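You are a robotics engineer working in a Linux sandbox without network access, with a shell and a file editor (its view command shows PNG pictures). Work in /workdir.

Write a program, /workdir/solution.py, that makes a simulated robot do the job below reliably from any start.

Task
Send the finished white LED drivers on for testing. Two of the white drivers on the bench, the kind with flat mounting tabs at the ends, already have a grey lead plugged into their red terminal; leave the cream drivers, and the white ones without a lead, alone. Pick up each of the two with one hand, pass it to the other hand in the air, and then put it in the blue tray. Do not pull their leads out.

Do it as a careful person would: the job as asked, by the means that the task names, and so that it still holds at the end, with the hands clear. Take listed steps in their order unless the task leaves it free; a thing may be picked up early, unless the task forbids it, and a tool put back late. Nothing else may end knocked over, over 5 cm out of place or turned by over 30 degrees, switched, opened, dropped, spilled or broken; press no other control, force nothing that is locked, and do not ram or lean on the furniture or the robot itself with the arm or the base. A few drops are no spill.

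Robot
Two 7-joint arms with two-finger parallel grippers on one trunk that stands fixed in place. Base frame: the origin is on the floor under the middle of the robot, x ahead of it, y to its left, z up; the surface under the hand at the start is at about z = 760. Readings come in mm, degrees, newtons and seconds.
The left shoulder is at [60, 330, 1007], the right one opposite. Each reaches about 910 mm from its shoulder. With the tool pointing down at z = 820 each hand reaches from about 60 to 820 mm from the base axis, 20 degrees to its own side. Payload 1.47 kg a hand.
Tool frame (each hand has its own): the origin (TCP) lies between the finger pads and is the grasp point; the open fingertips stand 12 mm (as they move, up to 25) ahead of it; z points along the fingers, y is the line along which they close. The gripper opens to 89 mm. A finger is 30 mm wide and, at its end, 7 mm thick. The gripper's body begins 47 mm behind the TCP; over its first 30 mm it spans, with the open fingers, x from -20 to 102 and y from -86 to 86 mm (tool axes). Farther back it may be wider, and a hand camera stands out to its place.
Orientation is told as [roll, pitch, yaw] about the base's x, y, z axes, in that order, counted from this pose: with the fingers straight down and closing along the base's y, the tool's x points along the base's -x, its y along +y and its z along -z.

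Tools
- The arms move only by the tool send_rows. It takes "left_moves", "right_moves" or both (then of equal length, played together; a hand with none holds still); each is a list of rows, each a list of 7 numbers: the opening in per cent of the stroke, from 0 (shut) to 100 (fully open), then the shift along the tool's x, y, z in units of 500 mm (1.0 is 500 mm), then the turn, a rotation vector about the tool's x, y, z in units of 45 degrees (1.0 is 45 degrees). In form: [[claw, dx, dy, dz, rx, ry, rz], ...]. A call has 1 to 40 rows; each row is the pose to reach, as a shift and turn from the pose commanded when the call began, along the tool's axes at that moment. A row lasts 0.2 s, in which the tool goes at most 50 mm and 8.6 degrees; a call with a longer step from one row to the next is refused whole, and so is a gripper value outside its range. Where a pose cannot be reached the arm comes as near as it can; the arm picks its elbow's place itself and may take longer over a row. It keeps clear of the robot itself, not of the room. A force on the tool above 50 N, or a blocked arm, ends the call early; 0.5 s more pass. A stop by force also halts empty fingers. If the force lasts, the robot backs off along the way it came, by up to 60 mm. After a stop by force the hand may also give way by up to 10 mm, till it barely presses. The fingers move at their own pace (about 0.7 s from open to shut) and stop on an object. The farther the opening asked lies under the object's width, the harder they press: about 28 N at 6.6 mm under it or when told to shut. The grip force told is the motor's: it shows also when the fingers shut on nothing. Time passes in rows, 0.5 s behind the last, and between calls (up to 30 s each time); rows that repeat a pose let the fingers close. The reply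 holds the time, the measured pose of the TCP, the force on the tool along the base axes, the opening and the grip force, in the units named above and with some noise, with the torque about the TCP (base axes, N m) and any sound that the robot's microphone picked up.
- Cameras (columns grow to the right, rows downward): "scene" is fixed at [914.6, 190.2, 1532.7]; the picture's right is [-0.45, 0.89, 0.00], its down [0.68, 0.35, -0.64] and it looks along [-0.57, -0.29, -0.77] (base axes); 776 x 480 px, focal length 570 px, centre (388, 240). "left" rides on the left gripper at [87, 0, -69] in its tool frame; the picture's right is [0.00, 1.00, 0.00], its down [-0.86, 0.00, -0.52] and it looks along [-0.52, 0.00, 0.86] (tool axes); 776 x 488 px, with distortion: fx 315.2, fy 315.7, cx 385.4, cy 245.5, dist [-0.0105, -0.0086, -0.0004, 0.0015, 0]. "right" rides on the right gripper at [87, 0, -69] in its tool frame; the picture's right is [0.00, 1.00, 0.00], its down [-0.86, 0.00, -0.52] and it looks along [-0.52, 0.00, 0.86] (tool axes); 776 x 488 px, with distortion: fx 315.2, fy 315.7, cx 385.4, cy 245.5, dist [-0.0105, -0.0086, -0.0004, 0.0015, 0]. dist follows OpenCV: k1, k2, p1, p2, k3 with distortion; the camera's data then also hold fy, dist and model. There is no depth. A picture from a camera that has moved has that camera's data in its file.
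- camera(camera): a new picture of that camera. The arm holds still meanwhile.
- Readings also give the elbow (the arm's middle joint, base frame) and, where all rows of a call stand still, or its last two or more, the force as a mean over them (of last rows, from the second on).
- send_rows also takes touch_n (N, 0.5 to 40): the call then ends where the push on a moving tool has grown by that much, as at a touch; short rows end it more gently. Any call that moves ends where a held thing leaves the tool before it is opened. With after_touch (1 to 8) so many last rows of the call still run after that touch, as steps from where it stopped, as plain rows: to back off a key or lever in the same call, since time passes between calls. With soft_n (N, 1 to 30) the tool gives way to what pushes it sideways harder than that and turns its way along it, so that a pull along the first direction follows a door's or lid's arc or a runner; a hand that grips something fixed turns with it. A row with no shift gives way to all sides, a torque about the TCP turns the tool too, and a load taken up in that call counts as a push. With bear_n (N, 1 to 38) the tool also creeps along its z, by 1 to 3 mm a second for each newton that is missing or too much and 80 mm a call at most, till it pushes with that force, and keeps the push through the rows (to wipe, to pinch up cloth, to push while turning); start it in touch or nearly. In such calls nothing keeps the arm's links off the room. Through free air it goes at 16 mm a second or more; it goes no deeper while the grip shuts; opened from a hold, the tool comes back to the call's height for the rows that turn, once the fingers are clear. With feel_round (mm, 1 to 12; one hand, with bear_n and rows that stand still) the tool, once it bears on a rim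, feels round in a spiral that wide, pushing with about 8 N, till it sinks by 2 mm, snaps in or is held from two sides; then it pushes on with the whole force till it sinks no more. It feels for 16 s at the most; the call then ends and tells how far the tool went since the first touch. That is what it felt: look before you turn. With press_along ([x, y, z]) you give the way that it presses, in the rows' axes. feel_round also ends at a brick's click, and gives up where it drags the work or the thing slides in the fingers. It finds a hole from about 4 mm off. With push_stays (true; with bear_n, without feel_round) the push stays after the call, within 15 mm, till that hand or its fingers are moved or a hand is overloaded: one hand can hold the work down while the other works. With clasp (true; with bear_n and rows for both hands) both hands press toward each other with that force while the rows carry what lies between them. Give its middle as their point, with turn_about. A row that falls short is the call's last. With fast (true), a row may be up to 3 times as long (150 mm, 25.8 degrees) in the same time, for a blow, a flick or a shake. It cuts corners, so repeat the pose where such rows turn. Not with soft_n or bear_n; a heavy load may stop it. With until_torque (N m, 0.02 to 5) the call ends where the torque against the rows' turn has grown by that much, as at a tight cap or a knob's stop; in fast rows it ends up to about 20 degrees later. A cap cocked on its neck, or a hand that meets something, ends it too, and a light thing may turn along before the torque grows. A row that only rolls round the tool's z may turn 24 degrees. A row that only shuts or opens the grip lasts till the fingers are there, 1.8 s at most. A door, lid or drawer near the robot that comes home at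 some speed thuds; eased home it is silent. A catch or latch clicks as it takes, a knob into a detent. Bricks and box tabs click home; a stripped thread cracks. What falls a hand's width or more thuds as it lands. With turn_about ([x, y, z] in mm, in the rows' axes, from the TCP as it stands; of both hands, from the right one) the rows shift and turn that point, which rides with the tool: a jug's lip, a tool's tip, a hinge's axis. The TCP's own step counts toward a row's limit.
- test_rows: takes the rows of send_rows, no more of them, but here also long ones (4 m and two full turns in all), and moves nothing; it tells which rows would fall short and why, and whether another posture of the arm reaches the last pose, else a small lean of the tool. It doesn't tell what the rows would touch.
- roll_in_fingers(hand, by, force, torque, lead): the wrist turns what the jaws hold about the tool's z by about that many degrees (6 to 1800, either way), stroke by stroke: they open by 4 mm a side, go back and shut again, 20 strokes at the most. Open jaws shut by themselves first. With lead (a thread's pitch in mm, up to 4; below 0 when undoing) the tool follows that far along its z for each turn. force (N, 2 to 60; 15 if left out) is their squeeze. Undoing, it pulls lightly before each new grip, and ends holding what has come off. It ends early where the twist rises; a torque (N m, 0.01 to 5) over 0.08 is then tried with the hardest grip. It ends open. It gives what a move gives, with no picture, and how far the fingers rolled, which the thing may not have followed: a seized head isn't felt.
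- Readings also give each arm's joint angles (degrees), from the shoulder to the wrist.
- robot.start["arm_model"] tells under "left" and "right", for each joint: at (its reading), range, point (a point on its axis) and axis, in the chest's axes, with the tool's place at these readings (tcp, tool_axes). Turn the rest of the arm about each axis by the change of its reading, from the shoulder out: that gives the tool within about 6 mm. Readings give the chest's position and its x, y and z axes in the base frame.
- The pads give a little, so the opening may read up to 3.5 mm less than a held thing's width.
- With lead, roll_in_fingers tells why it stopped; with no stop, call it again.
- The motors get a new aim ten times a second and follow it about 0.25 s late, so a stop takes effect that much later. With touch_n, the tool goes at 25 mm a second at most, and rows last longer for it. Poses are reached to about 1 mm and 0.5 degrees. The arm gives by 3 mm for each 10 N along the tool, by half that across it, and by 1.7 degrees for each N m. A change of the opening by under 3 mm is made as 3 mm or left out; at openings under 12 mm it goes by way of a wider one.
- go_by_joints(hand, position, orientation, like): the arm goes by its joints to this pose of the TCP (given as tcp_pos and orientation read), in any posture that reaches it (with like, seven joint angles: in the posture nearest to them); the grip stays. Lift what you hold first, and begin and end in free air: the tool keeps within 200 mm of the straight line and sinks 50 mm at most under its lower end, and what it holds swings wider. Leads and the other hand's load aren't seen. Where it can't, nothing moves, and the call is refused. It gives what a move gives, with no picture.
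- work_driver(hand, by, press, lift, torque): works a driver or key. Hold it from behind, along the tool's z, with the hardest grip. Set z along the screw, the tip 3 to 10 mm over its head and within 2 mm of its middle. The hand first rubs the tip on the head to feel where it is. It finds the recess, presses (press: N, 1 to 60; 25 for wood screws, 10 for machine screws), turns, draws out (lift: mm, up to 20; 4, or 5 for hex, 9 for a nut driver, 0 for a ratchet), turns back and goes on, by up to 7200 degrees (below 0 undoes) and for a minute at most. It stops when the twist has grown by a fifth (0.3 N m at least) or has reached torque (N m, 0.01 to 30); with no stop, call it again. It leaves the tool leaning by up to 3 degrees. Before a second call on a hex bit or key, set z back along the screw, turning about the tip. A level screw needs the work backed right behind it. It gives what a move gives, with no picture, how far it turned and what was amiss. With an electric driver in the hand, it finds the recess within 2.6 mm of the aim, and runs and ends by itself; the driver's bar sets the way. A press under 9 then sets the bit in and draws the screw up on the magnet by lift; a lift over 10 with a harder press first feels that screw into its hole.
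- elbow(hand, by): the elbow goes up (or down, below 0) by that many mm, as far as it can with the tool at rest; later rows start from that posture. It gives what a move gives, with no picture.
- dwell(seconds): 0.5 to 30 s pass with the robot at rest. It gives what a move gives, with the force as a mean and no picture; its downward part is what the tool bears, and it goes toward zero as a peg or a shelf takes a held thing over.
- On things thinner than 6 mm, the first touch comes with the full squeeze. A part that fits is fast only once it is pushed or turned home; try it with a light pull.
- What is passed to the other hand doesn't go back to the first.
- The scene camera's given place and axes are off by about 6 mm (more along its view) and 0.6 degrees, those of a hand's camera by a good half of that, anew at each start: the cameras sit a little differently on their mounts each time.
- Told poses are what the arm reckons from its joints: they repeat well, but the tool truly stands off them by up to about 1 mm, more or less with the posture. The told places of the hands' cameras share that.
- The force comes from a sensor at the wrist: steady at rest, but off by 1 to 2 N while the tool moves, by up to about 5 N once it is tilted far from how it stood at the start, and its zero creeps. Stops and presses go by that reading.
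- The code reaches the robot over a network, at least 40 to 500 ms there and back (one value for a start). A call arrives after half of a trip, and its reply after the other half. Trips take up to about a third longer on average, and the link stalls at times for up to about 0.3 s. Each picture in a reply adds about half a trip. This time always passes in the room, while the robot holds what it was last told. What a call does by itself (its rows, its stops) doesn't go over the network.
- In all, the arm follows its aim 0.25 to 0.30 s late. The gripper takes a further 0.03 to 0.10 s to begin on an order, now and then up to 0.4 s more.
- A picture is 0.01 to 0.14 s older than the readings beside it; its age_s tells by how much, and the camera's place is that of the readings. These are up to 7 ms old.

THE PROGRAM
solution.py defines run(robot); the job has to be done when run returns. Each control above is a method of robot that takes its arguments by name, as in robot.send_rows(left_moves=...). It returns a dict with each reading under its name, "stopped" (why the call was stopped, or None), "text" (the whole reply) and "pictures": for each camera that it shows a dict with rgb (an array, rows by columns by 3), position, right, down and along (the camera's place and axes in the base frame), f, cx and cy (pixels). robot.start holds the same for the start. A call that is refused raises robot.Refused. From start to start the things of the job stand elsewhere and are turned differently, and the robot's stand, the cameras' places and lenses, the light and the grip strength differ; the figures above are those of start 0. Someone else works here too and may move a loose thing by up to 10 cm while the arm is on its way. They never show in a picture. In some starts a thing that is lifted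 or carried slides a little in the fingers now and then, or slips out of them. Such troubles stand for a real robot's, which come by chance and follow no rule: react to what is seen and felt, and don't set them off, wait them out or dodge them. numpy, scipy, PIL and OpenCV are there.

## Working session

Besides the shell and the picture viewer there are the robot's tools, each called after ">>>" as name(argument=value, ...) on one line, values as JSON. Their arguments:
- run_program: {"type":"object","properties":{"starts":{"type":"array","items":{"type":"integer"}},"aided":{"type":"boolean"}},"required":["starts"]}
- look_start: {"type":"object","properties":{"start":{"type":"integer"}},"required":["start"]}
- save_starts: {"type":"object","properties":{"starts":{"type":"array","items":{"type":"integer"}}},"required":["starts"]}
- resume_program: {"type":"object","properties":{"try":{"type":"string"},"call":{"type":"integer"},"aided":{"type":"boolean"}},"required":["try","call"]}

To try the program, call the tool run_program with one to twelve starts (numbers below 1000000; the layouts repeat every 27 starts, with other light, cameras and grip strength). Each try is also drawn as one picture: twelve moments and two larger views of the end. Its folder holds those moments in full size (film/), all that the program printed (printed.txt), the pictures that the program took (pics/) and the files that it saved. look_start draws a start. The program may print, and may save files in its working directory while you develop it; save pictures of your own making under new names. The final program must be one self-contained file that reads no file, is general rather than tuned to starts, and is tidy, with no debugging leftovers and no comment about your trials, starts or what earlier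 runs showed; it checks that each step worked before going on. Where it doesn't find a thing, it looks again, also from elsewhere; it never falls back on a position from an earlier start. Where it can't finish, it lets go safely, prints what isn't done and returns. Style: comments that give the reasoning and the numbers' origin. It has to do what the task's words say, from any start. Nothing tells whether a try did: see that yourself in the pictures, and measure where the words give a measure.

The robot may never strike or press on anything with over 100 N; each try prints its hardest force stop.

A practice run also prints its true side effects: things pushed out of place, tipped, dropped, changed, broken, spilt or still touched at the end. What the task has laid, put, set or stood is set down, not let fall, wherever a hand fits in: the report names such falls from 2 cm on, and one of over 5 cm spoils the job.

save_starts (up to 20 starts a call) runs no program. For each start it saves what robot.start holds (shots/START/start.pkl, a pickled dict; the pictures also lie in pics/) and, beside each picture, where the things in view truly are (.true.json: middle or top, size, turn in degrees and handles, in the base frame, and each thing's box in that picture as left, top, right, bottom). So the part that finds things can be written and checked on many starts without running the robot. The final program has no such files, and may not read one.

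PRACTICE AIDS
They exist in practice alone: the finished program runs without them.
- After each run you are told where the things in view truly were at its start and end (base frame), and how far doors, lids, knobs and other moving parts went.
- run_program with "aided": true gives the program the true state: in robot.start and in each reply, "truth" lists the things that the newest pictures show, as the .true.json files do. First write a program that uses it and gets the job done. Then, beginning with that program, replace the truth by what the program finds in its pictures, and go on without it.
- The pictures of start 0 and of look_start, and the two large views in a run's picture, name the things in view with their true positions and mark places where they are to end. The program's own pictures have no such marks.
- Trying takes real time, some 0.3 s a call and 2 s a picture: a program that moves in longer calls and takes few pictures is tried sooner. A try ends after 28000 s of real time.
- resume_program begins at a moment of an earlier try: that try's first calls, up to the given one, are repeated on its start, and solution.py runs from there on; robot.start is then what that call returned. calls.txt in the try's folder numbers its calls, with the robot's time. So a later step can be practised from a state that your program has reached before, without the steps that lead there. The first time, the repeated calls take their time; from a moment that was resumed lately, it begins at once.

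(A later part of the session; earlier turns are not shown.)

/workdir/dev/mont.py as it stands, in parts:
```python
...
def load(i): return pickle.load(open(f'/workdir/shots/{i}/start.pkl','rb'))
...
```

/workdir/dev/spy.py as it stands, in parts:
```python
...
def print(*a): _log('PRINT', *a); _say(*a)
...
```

>>> run_program(starts=[100,101,102,103,104,105,106,107,108,109])

```text
start 100: the program ran to its end; ended at 176 s after 91 calls; force stops 0; side effects: none; picture: runs/028_start100/film.png
truly, at the start (base frame, mm): wired flanged led driver middle [505.0, 77.0, 770.0], turned -137.0 degrees; tray wired top [471.0, -223.0, 763.0], turned -79.0 degrees; wired flanged led driver middle [582.0, 172.0, 770.0], turned 147.0 degrees; output lead middle [502.0, 116.0, 772.0], turned -137.0 degrees; terminal release button middle [493.0, 103.0, 775.0], slid to -0.0 (shut 0.0, open 2.0); lead cable middle [522.0, 145.0, 772.0], turned to 1.6 degrees (shut 0.0, open 75.0); TO TEST tray middle [471.0, -223.0, 780.0], turned -79.0 degrees; flanged led driver middle [605.0, 252.0, 833.0], turned 27.0 degrees; flanged led driver middle [634.0, 285.0, 874.0], turned 30.0 degrees; lead plug middle [551.0, 188.0, 766.0], turned to 0.4 degrees (shut 0.0, open 75.0); flanged led driver middle [603.0, 255.0, 812.0], turned 28.0 degrees; lead plug middle [542.0, 94.0, 764.0], turned to -0.9 degrees (shut 0.0, open 75.0); flanged led driver middle [633.0, 287.0, 853.0], turned 30.0 degrees; lead plug middle [512.0, 36.0, 769.0], turned to -1.4 degrees (shut 0.0, open 75.0); lead cable middle [498.0, 24.0, 762.0], turned to -0.6 degrees (shut 0.0, open 75.0); flanged led driver middle [604.0, 253.0, 791.0], turned 28.0 degrees
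truly, at the end (base frame, mm): wired flanged led driver middle [459.0, -181.0, 774.0], turned 101.0 degrees; tray wired top [471.0, -223.0, 763.0], turned -79.0 degrees; wired flanged led driver middle [494.0, -264.0, 774.0], turned -79.0 degrees; terminal screwdriver middle [469.0, 439.0, 768.0], turned 60.0 degrees; lead plug middle [431.0, -298.0, 771.0], turned to -2.0 degrees (shut 0.0, open 75.0); lead cable middle [433.0, -245.0, 771.0], turned to -3.9 degrees (shut 0.0, open 75.0); led driver middle [566.0, 383.0, 770.0], turned -157.0 degrees; flanged led driver middle [634.0, 285.0, 874.0], turned 30.0 degrees; flanged led driver middle [633.0, 287.0, 853.0], turned 30.0 degrees; output lead middle [434.0, -211.0, 773.0], turned 101.0 degrees; TO TEST tray middle [471.0, -223.0, 780.0], turned -79.0 degrees; terminal release button middle [519.0, -250.0, 770.0], slid to -0.0 (shut 0.0, open 2.0); flanged led driver middle [605.0, 252.0, 833.0], turned 27.0 degrees; output lead middle [519.0, -234.0, 775.0], turned -79.0 degrees; flanged led driver middle [633.0, 286.0, 833.0], turned 30.0 degrees; flanged led driver middle [603.0, 255.0, 812.0], turned 28.0 degrees
truly, parts that move: terminal release button slides from 0 (shut) to 2 (open) mm: -0 at the start, -0 to -0 on the way, -0 at the end; lead cable turns from 0 (shut) to 75 (open) degrees: 1.6 at the start, 1.6 to 1.6 on the way, 1.6 at the end; lead plug turns from 0 (shut) to 75 (open) degrees: 0.4 at the start, 0.4 to 0.4 on the way, 0.4 at the end; lead plug turns from 0 (shut) to 75 (open) degrees: -0.9 at the start, -0.9 to -0.9 on the way, -0.9 at the end; lead plug turns from 0 (shut) to 75 (open) degrees: -1.4 at the start, -1.4 to -1.4 on the way, -1.4 at the end; lead cable turns from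 0 (shut) to 75 (open) degrees: -0.6 at the start, -0.6 to -0.6 on the way, -0.6 at the end; lead cable turns from 0 (shut) to 75 (open) degrees: 1.6 at the start, -3.9 to 3.3 on the way, -3.9 at the end; lead plug turns from 0 (shut) to 75 (open) degrees: 0.4 at the start, -2 to 1.1 on the way, -2 at the end
Both drivers lie in the tray.

start 101: the program ran to its end; ended at 176 s after 91 calls; force stops 0; side effects: none; picture: runs/028_start101/film.png
truly, at the start (base frame, mm): wired flanged led driver middle [505.0, 177.0, 770.0], turned -137.0 degrees; tray wired top [461.0, -190.0, 763.0], turned -95.0 degrees; wired flanged led driver middle [582.0, 272.0, 770.0], turned 147.0 degrees; TO TEST tray middle [461.0, -190.0, 780.0], turned -95.0 degrees; terminal release button middle [493.0, 203.0, 775.0], slid to -0.0 (shut 0.0, open 2.0); output lead middle [502.0, 216.0, 772.0], turned -137.0 degrees; lead plug middle [512.0, 136.0, 769.0], turned to -1.4 degrees (shut 0.0, open 75.0); lead plug middle [451.0, 101.0, 764.0], turned to -0.7 degrees (shut 0.0, open 75.0); lead plug middle [503.0, 114.0, 766.0], turned to -0.2 degrees (shut 0.0, open 75.0); lead cable middle [498.0, 124.0, 762.0], turned to -0.6 degrees (shut 0.0, open 75.0); lead cable middle [522.0, 245.0, 772.0], turned to 1.6 degrees (shut 0.0, open 75.0); output lead middle [536.0, 138.0, 762.0], turned -68.0 degrees; lead plug middle [532.0, 105.0, 768.0], turned to -0.5 degrees (shut 0.0, open 75.0); lead plug middle [542.0, 194.0, 764.0], turned to -0.9 degrees (shut 0.0, open 75.0); lead cable middle [549.0, 140.0, 765.0], turned to -0.2 degrees (shut 0.0, open 75.0); lead cable middle [561.0, 155.0, 767.0], turned to -1.2 degrees (shut 0.0, open 75.0)
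truly, at the end (base frame, mm): wired flanged led driver middle [460.0, -145.0, 774.0], turned 86.0 degrees; tray wired top [461.0, -190.0, 763.0], turned -95.0 degrees; wired flanged led driver middle [476.0, -235.0, 774.0], turned -95.0 degrees; flanged led driver middle [634.0, 385.0, 874.0], turned 30.0 degrees; flanged led driver middle [605.0, 352.0, 833.0], turned 27.0 degrees; lead plug middle [403.0, -252.0, 771.0], turned to -1.6 degrees (shut 0.0, open 75.0); flanged led driver middle [603.0, 355.0, 812.0], turned 28.0 degrees; flanged led driver middle [670.0, 400.0, 874.0], turned 30.0 degrees; lead cable middle [419.0, -201.0, 771.0], turned to -3.5 degrees (shut 0.0, open 75.0); terminal release button middle [503.0, -228.0, 770.0], slid to -0.0 (shut 0.0, open 2.0); output lead middle [508.0, -213.0, 775.0], turned -95.0 degrees; TO TEST tray middle [461.0, -190.0, 780.0], turned -95.0 degrees; output lead middle [428.0, -168.0, 773.0], turned 86.0 degrees; lead cable middle [511.0, -180.0, 774.0], turned to -3.7 degrees (shut 0.0, open 75.0); lead plug middle [542.0, 194.0, 764.0], turned to 0.1 degrees (shut 0.0, open 75.0); lead cable middle [595.0, 199.0, 763.0], turned to -0.6 degrees (shut 0.0, open 75.0)
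truly, parts that move: terminal release button slides from 0 (shut) to 2 (open) mm: -0 at the start, -0 to -0 on the way, -0 at the end; lead plug turns from 0 (shut) to 75 (open) degrees: -1.4 at the start, -1.4 to -1.4 on the way, -1.4 at the end; lead plug turns from 0 (shut) to 75 (open) degrees: -0.7 at the start, -0.7 to -0.6 on the way, -0.6 at the end; lead plug turns from 0 (shut) to 75 (open) degrees: -0.2 at the start, -0.2 to -0.2 on the way, -0.2 at the end; lead cable turns from 0 (shut) to 75 (open) degrees: -0.6 at the start, -0.6 to -0.6 on the way, -0.6 at the end; lead cable turns from 0 (shut) to 75 (open) degrees: 1.6 at the start, 1.5 to 1.6 on the way, 1.5 at the end; lead plug turns from 0 (shut) to 75 (open) degrees: -0.5 at the start, -0.5 to -0.5 on the way, -0.5 at the end; lead plug turns from 0 (shut) to 75 (open) degrees: -0.9 at the start, -0.9 to 0.1 on the way, 0.1 at the end
Both drivers lie in the tray.

start 102: the program ran to its end; ended at 176 s after 88 calls; force stops 0; side effects: none; picture: runs/028_start102/film.png
truly, at the start (base frame, mm): wired flanged led driver middle [555.0, 177.0, 770.0], turned -137.0 degrees; tray wired top [567.0, -272.0, 763.0], turned -20.0 degrees; wired flanged led driver middle [632.0, 272.0, 770.0], turned 147.0 degrees; lead plug middle [501.0, 101.0, 764.0], turned to -0.7 degrees (shut 0.0, open 75.0); terminal release button middle [543.0, 203.0, 775.0], slid to -0.0 (shut 0.0, open 2.0); output lead middle [552.0, 216.0, 772.0], turned -137.0 degrees; lead plug middle [562.0, 136.0, 769.0], turned to -1.4 degrees (shut 0.0, open 75.0); lead cable middle [548.0, 124.0, 762.0], turned to -0.6 degrees (shut 0.0, open 75.0); lead plug middle [553.0, 114.0, 766.0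], turned to -0.2 degrees (shut 0.0, open 75.0); lead plug middle [582.0, 105.0, 768.0], turned to -0.5 degrees (shut 0.0, open 75.0); output lead middle [586.0, 138.0, 762.0], turned -68.0 degrees; lead cable middle [572.0, 245.0, 772.0], turned to 1.6 degrees (shut 0.0, open 75.0); lead plug middle [592.0, 194.0, 764.0], turned to -0.9 degrees (shut 0.0, open 75.0); lead cable middle [599.0, 140.0, 765.0], turned to -0.2 degrees (shut 0.0, open 75.0); lead plug middle [599.0, 126.0, 764.0], turned to 0.0 degrees (shut 0.0, open 75.0); lead cable middle [611.0, 155.0, 767.0], turned to -1.2 degrees (shut 0.0, open 75.0)
truly, at the end (base frame, mm): wired flanged led driver middle [741.0, 23.0, 770.0], turned -177.0 degrees; tray wired top [567.0, -272.0, 763.0], turned -20.0 degrees; wired flanged led driver middle [523.0, -265.0, 774.0], turned 160.0 degrees; output lead middle [535.0, -302.0, 775.0], turned 160.0 degrees; terminal release button middle [522.0, -294.0, 770.0], slid to -0.0 (shut 0.0, open 2.0); lead cable middle [567.0, -314.0, 774.0], turned to -3.7 degrees (shut 0.0, open 75.0); flanged led driver middle [655.0, 352.0, 833.0], turned 27.0 degrees; flanged led driver middle [684.0, 385.0, 874.0], turned 30.0 degrees; TO TEST tray middle [567.0, -272.0, 780.0], turned -20.0 degrees; flanged led driver middle [653.0, 355.0, 812.0], turned 28.0 degrees; lead plug middle [616.0, -334.0, 773.0], turned to -1.4 degrees (shut 0.0, open 75.0); flanged led driver middle [720.0, 400.0, 874.0], turned 30.0 degrees; lead plug middle [592.0, 194.0, 764.0], turned to 0.0 degrees (shut 0.0, open 75.0); lead plug middle [559.0, 145.0, 766.0], turned to -1.0 degrees (shut 0.0, open 75.0); lead cable middle [608.0, 163.0, 765.0], turned to -0.8 degrees (shut 0.0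, open 75.0); lead cable middle [548.0, 124.0, 762.0], turned to -0.6 degrees (shut 0.0, open 75.0)
truly, parts that move: lead plug turns from 0 (shut) to 75 (open) degrees: -0.7 at the start, -0.7 to -0.6 on the way, -0.6 at the end; terminal release button slides from 0 (shut) to 2 (open) mm: -0 at the start, -0 to -0 on the way, -0 at the end; lead plug turns from 0 (shut) to 75 (open) degrees: -1.4 at the start, -1.4 to -1.4 on the way, -1.4 at the end; lead cable turns from 0 (shut) to 75 (open) degrees: -0.6 at the start, -0.7 to -0.6 on the way, -0.6 at the end; lead plug turns from 0 (shut) to 75 (open) degrees: -0.2 at the start, -0.2 to -0.2 on the way, -0.2 at the end; lead plug turns from 0 (shut) to 75 (open) degrees: -0.5 at the start, -0.5 to -0.5 on the way, -0.5 at the end; lead cable turns from 0 (shut) to 75 (open) degrees: 1.6 at the start, 1.5 to 1.6 on the way, 1.5 at the end; lead plug turns from 0 (shut) to 75 (open) degrees: -0.9 at the start, -0.9 to 0.1 on the way, 0 at the end
Setback: the driver slipped out of the right hand.
Setback: it lies out of reach.
Not done: 1 of the two drivers not set down in the tray.

start 103: the program ran to its end; ended at 229 s after 108 calls; force stops 0; side effects: none; picture: runs/028_start103/film.png
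truly, at the start (base frame, mm): wired flanged led driver middle [505.0, 127.0, 770.0], turned -137.0 degrees; tray wired top [602.0, -156.0, 763.0], turned 90.0 degrees; wired flanged led driver middle [582.0, 222.0, 770.0], turned 147.0 degrees; flanged led driver middle [605.0, 302.0, 833.0], turned 27.0 degrees; flanged led driver middle [634.0, 335.0, 874.0], turned 30.0 degrees; lead cable middle [522.0, 195.0, 772.0], turned to 1.6 degrees (shut 0.0, open 75.0); output lead middle [502.0, 166.0, 772.0], turned -137.0 degrees; terminal release button middle [493.0, 153.0, 775.0], slid to -0.0 (shut 0.0, open 2.0); flanged led driver middle [603.0, 305.0, 812.0], turned 28.0 degrees; flanged led driver middle [633.0, 337.0, 853.0], turned 30.0 degrees; lead plug middle [551.0, 238.0, 766.0], turned to 0.4 degrees (shut 0.0, open 75.0); lead plug middle [542.0, 144.0, 764.0], turned to -0.9 degrees (shut 0.0, open 75.0); flanged led driver middle [633.0, 336.0, 833.0], turned 30.0 degrees; flanged led driver middle [604.0, 303.0, 791.0], turned 28.0 degrees; terminal release button middle [604.0, 240.0, 775.0], slid to -0.0 (shut 0.0, open 2.0); flanged led driver middle [670.0, 350.0, 874.0], turned 30.0 degrees
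truly, at the end (base frame, mm): wired flanged led driver middle [596.0, -110.0, 774.0], turned 90.0 degrees; tray wired top [602.0, -156.0, 763.0], turned 90.0 degrees; wired flanged led driver middle [616.0, -201.0, 774.0], turned -89.0 degrees; terminal screwdriver middle [469.0, 489.0, 768.0], turned 60.0 degrees; flanged led driver middle [634.0, 335.0, 874.0], turned 30.0 degrees; flanged led driver middle [605.0, 302.0, 833.0], turned 27.0 degrees; flanged led driver middle [633.0, 337.0, 853.0], turned 30.0 degrees; terminal release button middle [564.0, 458.0, 779.0], slid to -0.0 (shut 0.0, open 2.0); led driver middle [566.0, 433.0, 770.0], turned -157.0 degrees; flanged led driver middle [603.0, 305.0, 812.0], turned 28.0 degrees; flanged led driver middle [633.0, 336.0, 833.0], turned 30.0 degrees; flanged led driver middle [670.0, 350.0, 874.0], turned 30.0 degrees; flanged led driver middle [632.0, 338.0, 812.0], turned 31.0 degrees; flanged led driver middle [604.0, 303.0, 791.0], turned 28.0 degrees; flanged led driver middle [668.0, 353.0, 853.0], turned 29.0 degrees; flanged led driver middle [666.0, 356.0, 833.0], turned 29.0 degrees
truly, parts that move: lead cable turns from 0 (shut) to 75 (open) degrees: 1.6 at the start, 1.2 to 3.3 on the way, 3.3 at the end; terminal release button slides from 0 (shut) to 2 (open) mm: -0 at the start, -0 to -0 on the way, -0 at the end; lead plug turns from 0 (shut) to 75 (open) degrees: 0.4 at the start, 0.4 to 0.4 on the way, 0.4 at the end; lead plug turns from 0 (shut) to 75 (open) degrees: -0.9 at the start, -0.9 to -0.9 on the way, -0.9 at the end; lead plug turns from 0 (shut) to 75 (open) degrees: -1.4 at the start, -1.4 to -1.4 on the way, -1.4 at the end; lead cable turns from 0 (shut) to 75 (open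) degrees: 1.6 at the start, 1.6 to 1.6 on the way, 1.6 at the end; lead cable turns from 0 (shut) to 75 (open) degrees: -1.2 at the start, -1.2 to -1.2 on the way, -1.2 at the end; lead cable turns from 0 (shut) to 75 (open) degrees: -0.2 at the start, -0.2 to -0.2 on the way, -0.2 at the end
Setback: the driver slipped out of the left hand.
Both drivers lie in the tray.

start 104: the program ran to its end; ended at 231 s after 110 calls; force stops 0; side effects: none; picture: runs/028_start104/film.png
truly, at the start (base frame, mm): wired flanged led driver middle [505.0, 77.0, 770.0], turned -137.0 degrees; tray wired top [473.0, -314.0, 763.0], turned -94.0 degrees; wired flanged led driver middle [582.0, 172.0, 770.0], turned 147.0 degrees; terminal release button middle [493.0, 103.0, 775.0], slid to -0.0 (shut 0.0, open 2.0); output lead middle [502.0, 116.0, 772.0], turned -137.0 degrees; TO TEST tray middle [473.0, -314.0, 780.0], turned -94.0 degrees; lead cable middle [522.0, 145.0, 772.0], turned to 1.6 degrees (shut 0.0, open 75.0); lead plug middle [512.0, 36.0, 769.0], turned to -1.4 degrees (shut 0.0, open 75.0); lead plug middle [542.0, 94.0, 764.0], turned to -0.9 degrees (shut 0.0, open 75.0); lead cable middle [498.0, 24.0, 762.0], turned to -0.6 degrees (shut 0.0, open 75.0); lead plug middle [503.0, 14.0, 766.0], turned to -0.2 degrees (shut 0.0, open 75.0); lead plug middle [451.0, 1.0, 764.0], turned to -0.7 degrees (shut 0.0, open 75.0); output lead middle [536.0, 38.0, 762.0], turned -68.0 degrees; lead cable middle [561.0, 55.0, 767.0], turned to -1.2 degrees (shut 0.0, open 75.0); lead cable middle [549.0, 40.0, 765.0], turned to -0.2 degrees (shut 0.0, open 75.0); lead plug middle [532.0, 5.0, 768.0], turned to -0.5 degrees (shut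 0.0, open 75.0)
truly, at the end (base frame, mm): wired flanged led driver middle [468.0, -268.0, 774.0], turned 86.0 degrees; tray wired top [473.0, -314.0, 763.0], turned -94.0 degrees; wired flanged led driver middle [487.0, -358.0, 774.0], turned -94.0 degrees; lead plug middle [411.0, -375.0, 772.0], turned to -1.2 degrees (shut 0.0, open 75.0); terminal screwdriver middle [469.0, 439.0, 768.0], turned 60.0 degrees; lead cable middle [427.0, -324.0, 771.0], turned to -3.2 degrees (shut 0.0, open 75.0); output lead middle [436.0, -291.0, 773.0], turned 86.0 degrees; TO TEST tray middle [473.0, -314.0, 780.0], turned -94.0 degrees; terminal release button middle [515.0, -352.0, 770.0], slid to -0.0 (shut 0.0, open 2.0); output lead middle [519.0, -336.0, 775.0], turned -94.0 degrees; lead cable middle [522.0, -303.0, 774.0], turned to -3.5 degrees (shut 0.0, open 75.0); terminal release button middle [564.0, 408.0, 779.0], slid to -0.0 (shut 0.0, open 2.0); led driver middle [566.0, 383.0, 770.0], turned -157.0 degrees; flanged led driver middle [634.0, 285.0, 874.0], turned 30.0 degrees; flanged led driver middle [599.0, 267.0, 833.0], turned 34.0 degrees; flanged led driver middle [633.0, 287.0, 853.0], turned 30.0 degrees
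truly, parts that move: terminal release button slides from 0 (shut) to 2 (open) mm: -0 at the start, -0 to -0 on the way, -0 at the end; lead cable turns from 0 (shut) to 75 (open) degrees: 1.6 at the start, 1.5 to 1.6 on the way, 1.5 at the end; lead plug turns from 0 (shut) to 75 (open) degrees: -1.4 at the start, -1.4 to -1.4 on the way, -1.4 at the end; lead plug turns from 0 (shut) to 75 (open) degrees: -0.9 at the start, -0.9 to 0.1 on the way, 0.1 at the end; lead cable turns from 0 (shut) to 75 (open) degrees: -0.6 at the start, -0.6 to -0.6 on the way, -0.6 at the end; lead plug turns from 0 (shut) to 75 (open) degrees: -0.2 at the start, -0.2 to -0.2 on the way, -0.2 at the end; lead plug turns from 0 (shut) to 75 (open) degrees: -0.7 at the start, -0.7 to -0.6 on the way, -0.6 at the end; lead cable turns from 0 (shut) to 75 (open) degrees: -1.2 at the start, -1.2 to -1.2 on the way, -1.2 at the end
Setback: the driver slipped out of the left hand.
Both drivers lie in the tray.

start 105: the program ran to its end; ended at 178 s after 90 calls; force stops 0; side effects: none; picture: runs/028_start105/film.png
truly, at the start (base frame, mm): wired flanged led driver middle [505.0, 177.0, 770.0], turned -137.0 degrees; tray wired top [498.0, -64.0, 763.0], turned -103.0 degrees; wired flanged led driver middle [582.0, 272.0, 770.0], turned 147.0 degrees; TO TEST tray middle [498.0, -64.0, 780.0], turned -103.0 degrees; lead plug middle [596.0, 40.0, 765.0], turned to -0.8 degrees (shut 0.0, open 75.0); lead plug middle [451.0, 101.0, 764.0], turned to -0.7 degrees (shut 0.0, open 75.0); lead plug middle [532.0, 105.0, 768.0], turned to -0.5 degrees (shut 0.0, open 75.0); lead plug middle [503.0, 114.0, 766.0], turned to -0.2 degrees (shut 0.0, open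 75.0); lead plug middle [636.0, 45.0, 764.0], turned to -0.1 degrees (shut 0.0, open 75.0); lead cable middle [498.0, 124.0, 762.0], turned to -0.6 degrees (shut 0.0, open 75.0); lead cable middle [642.0, 66.0, 768.0], turned to -0.8 degrees (shut 0.0, open 75.0); lead plug middle [512.0, 136.0, 769.0], turned to -1.4 degrees (shut 0.0, open 75.0); lead plug middle [549.0, 126.0, 764.0], turned to 0.0 degrees (shut 0.0, open 75.0); output lead middle [536.0, 138.0, 762.0], turned -68.0 degrees; lead cable middle [549.0, 140.0, 765.0], turned to -0.2 degrees (shut 0.0, open 75.0); lead cable middle [573.0, 138.0, 768.0], turned to -1.0 degrees (shut 0.0, open 75.0)
truly, at the end (base frame, mm): wired flanged led driver middle [502.0, -18.0, 774.0], turned 77.0 degrees; tray wired top [498.0, -64.0, 763.0], turned -103.0 degrees; wired flanged led driver middle [501.0, -109.0, 774.0], turned -103.0 degrees; terminal screwdriver middle [469.0, 539.0, 768.0], turned 60.0 degrees; flanged led driver middle [605.0, 352.0, 833.0], turned 27.0 degrees; flanged led driver middle [603.0, 355.0, 812.0], turned 28.0 degrees; flanged led driver middle [604.0, 353.0, 791.0], turned 28.0 degrees; flanged led driver middle [605.0, 352.0, 770.0], turned 28.0 degrees; lead plug middle [542.0, 194.0, 764.0], turned to 0.1 degrees (shut 0.0, open 75.0); lead plug middle [431.0, -116.0, 771.0], turned to -1.6 degrees (shut 0.0, open 75.0); lead cable middle [595.0, 199.0, 763.0], turned to -0.5 degrees (shut 0.0, open 75.0); lead plug middle [512.0, 136.0, 769.0], turned to -1.4 degrees (shut 0.0, open 75.0); lead plug middle [582.0, 181.0, 764.0], turned to -0.9 degrees (shut 0.0, open 75.0); lead cable middle [561.0, 155.0, 767.0], turned to -1.2 degrees (shut 0.0, open 75.0); output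 lead middle [536.0, 138.0, 762.0], turned -68.0 degrees; lead cable middle [549.0, 140.0, 765.0], turned to -0.3 degrees (shut 0.0, open 75.0)
truly, parts that move: lead plug turns from 0 (shut) to 75 (open) degrees: -0.8 at the start, -0.8 to -0.8 on the way, -0.8 at the end; lead plug turns from 0 (shut) to 75 (open) degrees: -0.7 at the start, -0.7 to -0.6 on the way, -0.6 at the end; lead plug turns from 0 (shut) to 75 (open) degrees: -0.5 at the start, -0.5 to -0.5 on the way, -0.5 at the end; lead plug turns from 0 (shut) to 75 (open) degrees: -0.2 at the start, -0.2 to -0.2 on the way, -0.2 at the end; lead plug turns from 0 (shut) to 75 (open) degrees: -0.1 at the start, -0.1 to -0.1 on the way, -0.1 at the end; lead cable turns from 0 (shut) to 75 (open) degrees: -0.6 at the start, -0.6 to -0.6 on the way, -0.6 at the end; lead cable turns from 0 (shut) to 75 (open) degrees: -0.8 at the start, -0.8 to -0.8 on the way, -0.8 at the end; lead plug turns from 0 (shut) to 75 (open) degrees: -1.4 at the start, -1.4 to -1.4 on the way, -1.4 at the end
Both drivers lie in the tray.

start 106: the program ran to its end; ended at 191 s after 89 calls; force stops 0; side effects: none; picture: runs/028_start106/film.png
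truly, at the start (base frame, mm): wired flanged led driver middle [505.0, 177.0, 770.0], turned -137.0 degrees; tray wired top [564.0, -83.0, 763.0], turned -161.0 degrees; wired flanged led driver middle [582.0, 272.0, 770.0], turned 147.0 degrees; TO TEST tray middle [564.0, -83.0, 780.0], turned -161.0 degrees; terminal release button middle [493.0, 203.0, 775.0], slid to -0.0 (shut 0.0, open 2.0); output lead middle [502.0, 216.0, 772.0], turned -137.0 degrees; lead cable middle [522.0, 245.0, 772.0], turned to 1.6 degrees (shut 0.0, open 75.0); flanged led driver middle [605.0, 352.0, 833.0], turned 27.0 degrees; flanged led driver middle [634.0, 385.0, 874.0], turned 30.0 degrees; lead plug middle [596.0, 40.0, 765.0], turned to -0.8 degrees (shut 0.0, open 75.0); lead plug middle [451.0, 101.0, 764.0], turned to -0.7 degrees (shut 0.0, open 75.0); lead plug middle [512.0, 136.0, 769.0], turned to -1.4 degrees (shut 0.0, open 75.0); lead plug middle [542.0, 194.0, 764.0], turned to -0.9 degrees (shut 0.0, open 75.0); lead plug middle [551.0, 288.0, 766.0], turned to 0.4 degrees (shut 0.0, open 75.0); lead cable middle [498.0, 124.0, 762.0], turned to -0.6 degrees (shut 0.0, open 75.0); flanged led driver middle [603.0, 355.0, 812.0], turned 28.0 degrees
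truly, at the end (base frame, mm): wired flanged led driver middle [604.0, -62.0, 774.0], turned 19.0 degrees; tray wired top [564.0, -83.0, 763.0], turned -161.0 degrees; wired flanged led driver middle [529.0, -111.0, 774.0], turned -161.0 degrees; terminal screwdriver middle [469.0, 539.0, 768.0], turned 60.0 degrees; flanged led driver middle [634.0, 385.0, 874.0], turned 30.0 degrees; flanged led driver middle [605.0, 352.0, 833.0], turned 27.0 degrees; flanged led driver middle [633.0, 387.0, 853.0], turned 30.0 degrees; flanged led driver middle [603.0, 355.0, 812.0], turned 28.0 degrees; flanged led driver middle [633.0, 386.0, 833.0], turned 30.0 degrees; flanged led driver middle [604.0, 353.0, 791.0], turned 28.0 degrees; led driver middle [566.0, 483.0, 770.0], turned -157.0 degrees; flanged led driver middle [670.0, 400.0, 874.0], turned 30.0 degrees; flanged led driver middle [632.0, 388.0, 812.0], turned 31.0 degrees; flanged led driver middle [668.0, 403.0, 853.0], turned 29.0 degrees; flanged led driver middle [605.0, 352.0, 770.0], turned 28.0 degrees; flanged led driver middle [633.0, 386.0, 791.0], turned 30.0 degrees
truly, parts that move: terminal release button slides from 0 (shut) to 2 (open) mm: -0 at the start, -0 to -0 on the way, -0 at the end; lead cable turns from 0 (shut) to 75 (open) degrees: 1.6 at the start, 1.6 to 1.6 on the way, 1.6 at the end; lead plug turns from 0 (shut) to 75 (open) degrees: -0.8 at the start, -0.8 to -0.8 on the way, -0.8 at the end; lead plug turns from 0 (shut) to 75 (open) degrees: -0.7 at the start, -0.7 to -0.6 on the way, -0.6 at the end; lead plug turns from 0 (shut) to 75 (open) degrees: -1.4 at the start, -1.4 to -1.4 on the way, -1.4 at the end; lead plug turns from 0 (shut) to 75 (open) degrees: -0.9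 at the start, -0.9 to -0.9 on the way, -0.9 at the end; lead plug turns from 0 (shut) to 75 (open) degrees: 0.4 at the start, 0.4 to 0.4 on the way, 0.4 at the end; lead cable turns from 0 (shut) to 75 (open) degrees: -0.6 at the start, -0.6 to -0.6 on the way, -0.6 at the end
Both drivers lie in the tray.

start 107: the program ran to its end; ended at 168 s after 89 calls; force stops 0; side effects: none; picture: runs/028_start107/film.png
truly, at the start (base frame, mm): wired flanged led driver middle [555.0, 77.0, 770.0], turned -137.0 degrees; tray wired top [562.0, -188.0, 763.0], turned -153.0 degrees; wired flanged led driver middle [632.0, 172.0, 770.0], turned 147.0 degrees; TO TEST tray middle [562.0, -188.0, 780.0], turned -153.0 degrees; terminal release button middle [543.0, 103.0, 775.0], slid to -0.0 (shut 0.0, open 2.0); output lead middle [552.0, 116.0, 772.0], turned -137.0 degrees; lead cable middle [572.0, 145.0, 772.0], turned to 1.6 degrees (shut 0.0, open 75.0); flanged led driver middle [655.0, 252.0, 833.0], turned 27.0 degrees; flanged led driver middle [684.0, 285.0, 874.0], turned 30.0 degrees; flanged led driver middle [683.0, 287.0, 853.0], turned 30.0 degrees; flanged led driver middle [653.0, 255.0, 812.0], turned 28.0 degrees; lead plug middle [601.0, 188.0, 766.0], turned to 0.4 degrees (shut 0.0, open 75.0); lead plug middle [592.0, 94.0, 764.0], turned to -0.9 degrees (shut 0.0, open 75.0); lead plug middle [562.0, 36.0, 769.0], turned to -1.4 degrees (shut 0.0, open 75.0); flanged led driver middle [683.0, 286.0, 833.0], turned 30.0 degrees; lead plug middle [501.0, 1.0, 764.0], turned to -0.7 degrees (shut 0.0, open 75.0)
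truly, at the end (base frame, mm): wired flanged led driver middle [598.0, -163.0, 774.0], turned 27.0 degrees; tray wired top [562.0, -188.0, 763.0], turned -153.0 degrees; wired flanged led driver middle [526.0, -221.0, 774.0], turned -152.0 degrees; terminal screwdriver middle [519.0, 439.0, 768.0], turned 60.0 degrees; led driver middle [616.0, 383.0, 770.0], turned -157.0 degrees; terminal release button middle [547.0, -241.0, 770.0], slid to -0.0 (shut 0.0, open 2.0); output lead middle [562.0, -236.0, 775.0], turned -152.0 degrees; flanged led driver middle [684.0, 285.0, 874.0], turned 30.0 degrees; lead plug middle [477.0, -170.0, 772.0], turned to -1.5 degrees (shut 0.0, open 75.0); flanged led driver middle [683.0, 287.0, 853.0], turned 30.0 degrees; flanged led driver middle [655.0, 252.0, 833.0], turned 27.0 degrees; flanged led driver middle [653.0, 255.0, 812.0], turned 28.0 degrees; flanged led driver middle [683.0, 286.0, 833.0], turned 30.0 degrees; lead cable middle [592.0, -221.0, 774.0], turned to -3.0 degrees (shut 0.0, open 75.0); TO TEST tray middle [562.0, -188.0, 780.0], turned -153.0 degrees; flanged led driver middle [682.0, 288.0, 812.0], turned 31.0 degrees
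truly, parts that move: terminal release button slides from 0 (shut) to 2 (open) mm: -0 at the start, -0 to -0 on the way, -0 at the end; lead cable turns from 0 (shut) to 75 (open) degrees: 1.6 at the start, -3.4 to 3.3 on the way, -3 at the end; lead plug turns from 0 (shut) to 75 (open) degrees: 0.4 at the start, 0.4 to 0.4 on the way, 0.4 at the end; lead plug turns from 0 (shut) to 75 (open) degrees: -0.9 at the start, -0.9 to 0.1 on the way, 0.1 at the end; lead plug turns from 0 (shut) to 75 (open) degrees: -1.4 at the start, -1.4 to -1.4 on the way, -1.4 at the end; lead plug turns from 0 (shut) to 75 (open) degrees: -0.7 at the start, -0.7 to -0.6 on the way, -0.6 at the end; lead plug turns from 0 (shut) to 75 (open) degrees: 0.4 at the start, -1.5 to 1.1 on the way, -1.5 at the end; lead cable turns from 0 (shut) to 75 (open) degrees: 1.6 at the start, 1.6 to 1.6 on the way, 1.6 at the end
Both drivers lie in the tray.

start 108: the program ran to its end; ended at 186 s after 90 calls; force stops 0; side effects: none; picture: runs/028_start108/film.png
truly, at the start (base frame, mm): wired flanged led driver middle [505.0, 77.0, 770.0], turned -137.0 degrees; tray wired top [508.0, -264.0, 763.0], turned -5.0 degrees; wired flanged led driver middle [582.0, 172.0, 770.0], turned 147.0 degrees; TO TEST tray middle [508.0, -264.0, 780.0], turned -5.0 degrees; terminal release button middle [493.0, 103.0, 775.0], slid to -0.0 (shut 0.0, open 2.0); output lead middle [502.0, 116.0, 772.0], turned -137.0 degrees; lead cable middle [522.0, 145.0, 772.0], turned to 1.6 degrees (shut 0.0, open 75.0); flanged led driver middle [605.0, 252.0, 833.0], turned 27.0 degrees; lead plug middle [542.0, 94.0, 764.0], turned to -0.9 degrees (shut 0.0, open 75.0); lead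 plug middle [512.0, 36.0, 769.0], turned to -1.4 degrees (shut 0.0, open 75.0); lead cable middle [561.0, 55.0, 767.0], turned to -1.2 degrees (shut 0.0, open 75.0); flanged led driver middle [634.0, 285.0, 874.0], turned 30.0 degrees; lead cable middle [549.0, 40.0, 765.0], turned to -0.2 degrees (shut 0.0, open 75.0); output lead middle [536.0, 38.0, 762.0], turned -68.0 degrees; lead plug middle [503.0, 14.0, 766.0], turned to -0.2 degrees (shut 0.0, open 75.0); lead cable middle [498.0, 24.0, 762.0], turned to -0.6 degrees (shut 0.0, open 75.0)
truly, at the end (base frame, mm): wired flanged led driver middle [461.0, -264.0, 774.0], turned 176.0 degrees; tray wired top [508.0, -264.0, 763.0], turned -5.0 degrees; wired flanged led driver middle [554.0, -254.0, 774.0], turned -4.0 degrees; terminal screwdriver middle [469.0, 439.0, 768.0], turned 60.0 degrees; output lead middle [484.0, -296.0, 773.0], turned 176.0 degrees; lead cable middle [517.0, -305.0, 771.0], turned to -2.9 degrees (shut 0.0, open 75.0); led driver middle [566.0, 383.0, 770.0], turned -157.0 degrees; TO TEST tray middle [508.0, -264.0, 780.0], turned -5.0 degrees; flanged led driver middle [634.0, 285.0, 874.0], turned 30.0 degrees; lead plug middle [568.0, -321.0, 772.0], turned to -1.4 degrees (shut 0.0, open 75.0); flanged led driver middle [633.0, 287.0, 853.0], turned 30.0 degrees; lead plug middle [446.0, -213.0, 773.0], turned to -1.3 degrees (shut 0.0, open 75.0); lead plug middle [456.0, 585.0, 769.0], turned to 0.6 degrees (shut 0.0, open 75.0); flanged led driver middle [605.0, 252.0, 833.0], turned 27.0 degrees; lead cable middle [498.0, -219.0, 774.0], turned to -3.3 degrees (shut 0.0, open 75.0); flanged led driver middle [633.0, 286.0, 833.0], turned 30.0 degrees
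truly, parts that move: terminal release button slides from 0 (shut) to 2 (open) mm: -0 at the start, -0 to -0 on the way, -0 at the end; lead cable turns from 0 (shut) to 75 (open) degrees: 1.6 at the start, 1.5 to 1.6 on the way, 1.5 at the end; lead plug turns from 0 (shut) to 75 (open) degrees: -0.9 at the start, -0.9 to -0.9 on the way, -0.9 at the end; lead plug turns from 0 (shut) to 75 (open) degrees: -1.4 at the start, -1.4 to -1.4 on the way, -1.4 at the end; lead cable turns from 0 (shut) to 75 (open) degrees: -1.2 at the start, -1.2 to -1.2 on the way, -1.2 at the end; lead cable turns from 0 (shut) to 75 (open) degrees: -0.2 at the start, -0.3 to -0.2 on the way, -0.3 at the end; lead plug turns from 0 (shut) to 75 (open) degrees: -0.2 at the start, -0.2 to -0.2 on the way, -0.2 at the end; lead cable turns from 0 (shut) to 75 (open) degrees: -0.6 at the start, -0.6 to -0.6 on the way, -0.6 at the end
Both drivers lie in the tray.

start 109: the program ran to its end; ended at 190 s after 92 calls; force stops 0; side effects: none; picture: runs/028_start109/film.png
truly, at the start (base frame, mm): wired flanged led driver middle [555.0, 127.0, 770.0], turned -137.0 degrees; tray wired top [566.0, -143.0, 763.0], turned -94.0 degrees; wired flanged led driver middle [632.0, 222.0, 770.0], turned 147.0 degrees; flanged led driver middle [655.0, 302.0, 833.0], turned 27.0 degrees; flanged led driver middle [684.0, 335.0, 874.0], turned 30.0 degrees; flanged led driver middle [653.0, 305.0, 812.0], turned 28.0 degrees; lead cable middle [572.0, 195.0, 772.0], turned to 1.6 degrees (shut 0.0, open 75.0); flanged led driver middle [683.0, 337.0, 853.0], turned 30.0 degrees; output lead middle [552.0, 166.0, 772.0], turned -137.0 degrees; lead plug middle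 [601.0, 238.0, 766.0], turned to 0.4 degrees (shut 0.0, open 75.0); terminal release button middle [543.0, 153.0, 775.0], slid to -0.0 (shut 0.0, open 2.0); flanged led driver middle [683.0, 336.0, 833.0], turned 30.0 degrees; flanged led driver middle [654.0, 303.0, 791.0], turned 28.0 degrees; flanged led driver middle [682.0, 338.0, 812.0], turned 31.0 degrees; flanged led driver middle [720.0, 350.0, 874.0], turned 30.0 degrees; terminal release button middle [654.0, 240.0, 775.0], slid to -0.0 (shut 0.0, open 2.0)
truly, at the end (base frame, mm): wired flanged led driver middle [561.0, -100.0, 774.0], turned 86.0 degrees; tray wired top [566.0, -143.0, 763.0], turned -94.0 degrees; wired flanged led driver middle [579.0, -188.0, 774.0], turned -94.0 degrees; terminal screwdriver middle [519.0, 489.0, 768.0], turned 60.0 degrees; lead plug middle [505.0, -207.0, 772.0], turned to -1.2 degrees (shut 0.0, open 75.0); flanged led driver middle [684.0, 335.0, 874.0], turned 30.0 degrees; led driver middle [616.0, 433.0, 770.0], turned -157.0 degrees; flanged led driver middle [655.0, 302.0, 833.0], turned 27.0 degrees; flanged led driver middle [683.0, 337.0, 853.0], turned 30.0 degrees; flanged led driver middle [653.0, 305.0, 812.0], turned 28.0 degrees; flanged led driver middle [683.0, 336.0, 833.0], turned 30.0 degrees; flanged led driver middle [654.0, 303.0, 791.0], turned 28.0 degrees; flanged led driver middle [682.0, 338.0, 812.0], turned 31.0 degrees; lead plug middle [506.0, 635.0, 769.0], turned to 0.6 degrees (shut 0.0, open 75.0); flanged led driver middle [720.0, 350.0, 874.0], turned 30.0 degrees; flanged led driver middle [718.0, 353.0, 853.0], turned 29.0 degrees
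truly, parts that move: lead cable turns from 0 (shut) to 75 (open) degrees: 1.6 at the start, 1.2 to 3.3 on the way, 3.3 at the end; lead plug turns from 0 (shut) to 75 (open) degrees: 0.4 at the start, 0.1 to 1.1 on the way, 1.1 at the end; terminal release button slides from 0 (shut) to 2 (open) mm: -0 at the start, -0 to -0 on the way, -0 at the end; lead cable turns from 0 (shut) to 75 (open) degrees: 1.6 at the start, 1.5 to 1.6 on the way, 1.5 at the end; lead plug turns from 0 (shut) to 75 (open) degrees: 0.4 at the start, 0.4 to 0.4 on the way, 0.4 at the end; lead plug turns from 0 (shut) to 75 (open) degrees: -0.9 at the start, -0.9 to 0.1 on the way, 0.1 at the end; lead plug turns from 0 (shut) to 75 (open) degrees: -1.4 at the start, -1.4 to -1.4 on the way, -1.4 at the end; lead cable turns from 0 (shut) to 75 (open) degrees: -1.2 at the start, -1.2 to -1.2 on the way, -1.2 at the end
Both drivers lie in the tray.
```

```bash
cd /workdir; cp solution.py dev/final_v1.py; ls runs/028_start102; cut -c1-150 runs/028_start102/calls.txt | sed -n '66,100p'
```

```text
calls.txt
film
film.png
pics
printed.txt
solution.py
66 137.4 s send_rows
67 141.6 s send_rows
68 145.0 s send_rows
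69 145.1 s camera
70 146.7 s send_rows
71 148.7 s send_rows
72 150.6 s send_rows
73 152.0 s send_rows
74 153.6 s send_rows
75 157.1 s send_rows
76 159.9 s send_rows
77 159.9 s camera
78 162.1 s send_rows
79 162.2 s camera
80 163.2 s send_rows
81 165.4 s send_rows
82 167.1 s send_rows
83 168.5 s send_rows
84 169.7 s send_rows
85 171.3 s send_rows
86 172.4 s send_rows
87 172.5 s camera
88 175.7 s send_rows
```

View /workdir/runs/028_start102/film.png

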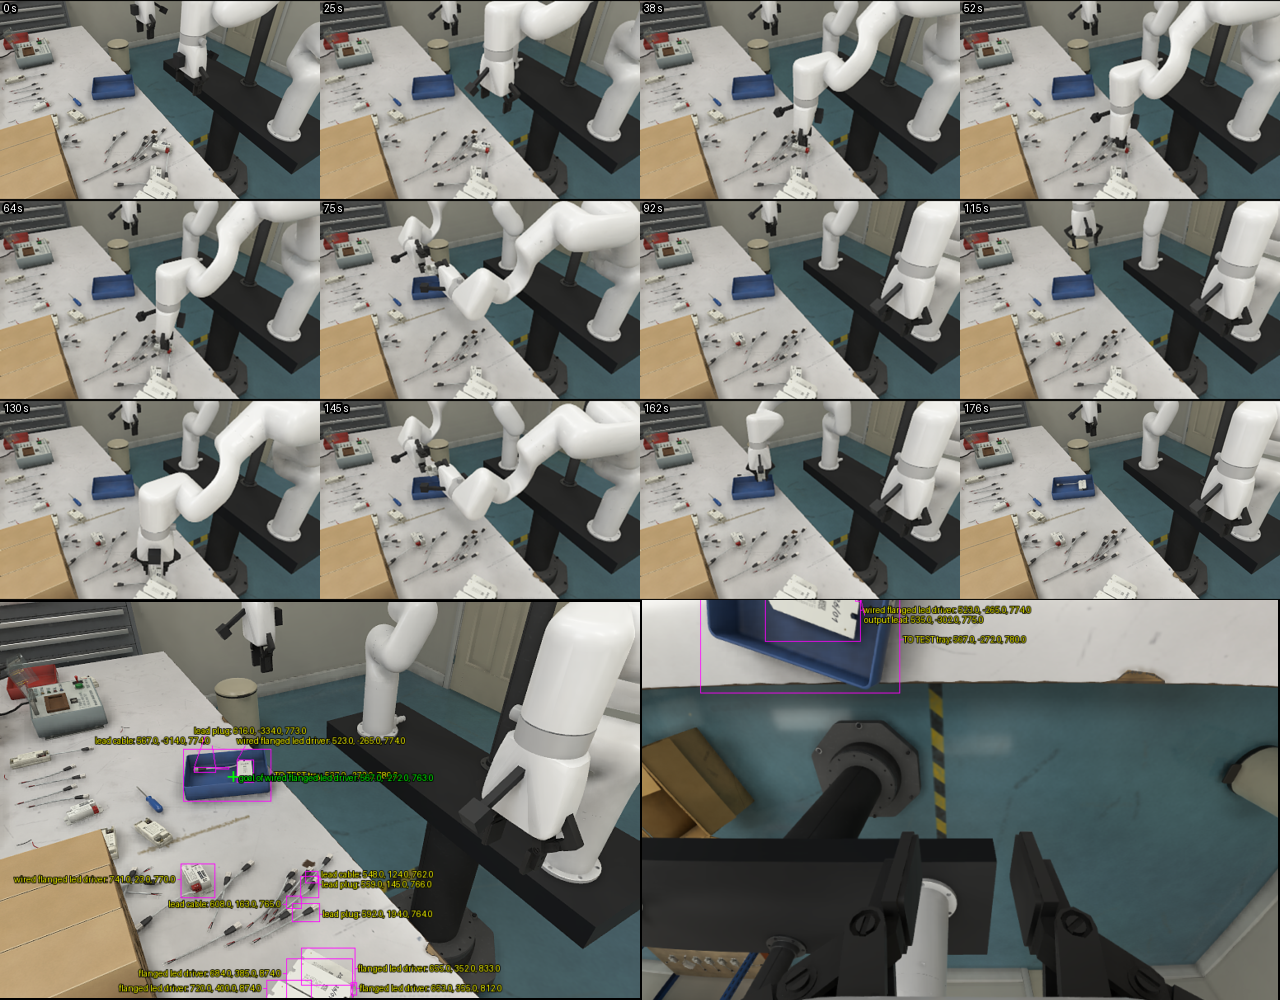

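```bash
cd /workdir; python3 - <<'EOF'
import pickle,glob,numpy as np
np.set_printoptions(precision=1,suppress=True)
f=sorted(glob.glob('shots/*/start.pkl'))[0]; s=pickle.load(open(f,'rb'))
m=s['arm_model']['left']; print(f, m.keys() if isinstance(m,dict) else type(m))
for k,v in m.items():
    if isinstance(v,list) and isinstance(v[0],dict):
        for j in v: print(j)
    else: print(k,v)
EOF
sed -n '30,52p' runs/028_start102/calls.txt | tr '\n' ';'; ls runs/028_start102/pics | tr '\n' ' '
```

```text
shots/0/start.pkl dict_keys(['at', 'range', 'point', 'axis', 'slides', 'tcp', 'tool_axes'])
at [39.96, -11.93, -1.01, 114.47, -0.21, 77.48, -141.02]
range [[-175.0, 175.0], [-116.0, 118.0], [-175.0, 175.0], [-3.0, 181.0], [-175.0, 175.0], [-95.0, 178.0], [-175.0, 175.0]]
point [[60.0, 330.0, 0.0], [60.0, 330.0, 0.0], [13.6, 368.9, 286.7], [53.5, 336.6, 297.5], [326.5, 115.8, 298.8], [326.5, 115.8, 298.8], [385.6, 68.0, 201.8]]
axis [[0.0, 0.0, -1.0], [0.6422, 0.7665, 0.0], [0.1585, -0.1328, -0.9784], [0.6289, 0.7775, -0.0036], [-0.7585, 0.6145, 0.217], [0.6295, 0.777, -0.0001], [0.0002, 0.0, 1.0]]
slides [False, False, False, False, False, False, False]
tcp [385.5, 68.0, 52.0]
tool_axes [[-1.0, 0.0006, 0.0002], [0.0006, 1.0, 0.0], [-0.0002, 0.0, -1.0]]
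30 58.9 s camera;31 62.5 s send_rows;32 62.5 s camera;33 64.3 s send_rows;34 66.3 s send_rows;35 67.8 s send_rows;36 69.6 s send_rows;37 72.1 s send_rows;38 75.3 s send_rows;39 75.3 s camera;40 76.8 s send_rows;41 78.8 s send_rows;42 80.8 s send_rows;43 82.1 s send_rows;44 83.7 s send_rows;45 86.4 s send_rows;46 87.8 s send_rows;47 89.3 s send_rows;48 92.3 s send_rows;49 95.3 s send_rows;50 95.3 s camera;51 98.8 s send_rows;52 98.8 s camera;000_left.json 000_left.png 000_right.json 000_right.png 000_scene.json 000_scene.png 001_left.json 001_left.png 002_right.json 002_right.png 004_left.json 004_left.png 005_right.json 005_right.png 008_left.json 008_left.png 009_right.json 009_right.png 011_left.json 011_left.png 012_right.json 012_right.png 019_left.json 019_left.png 022_left.json 022_left.png 028_left.json 028_left.png 037_left.json 037_left.png 039_left.json 039_left.png 049_left.json 049_left.png 063_right.json 063_right.png 066_right.json 066_right.png 068_right.json 068_right.png 076_left.json 076_left.png 079_left.json 079_left.png 088_left.json 088_left.png 097_right.json 097_right.png 100_right.json 100_right.png 109_right.json 109_right.png 
```

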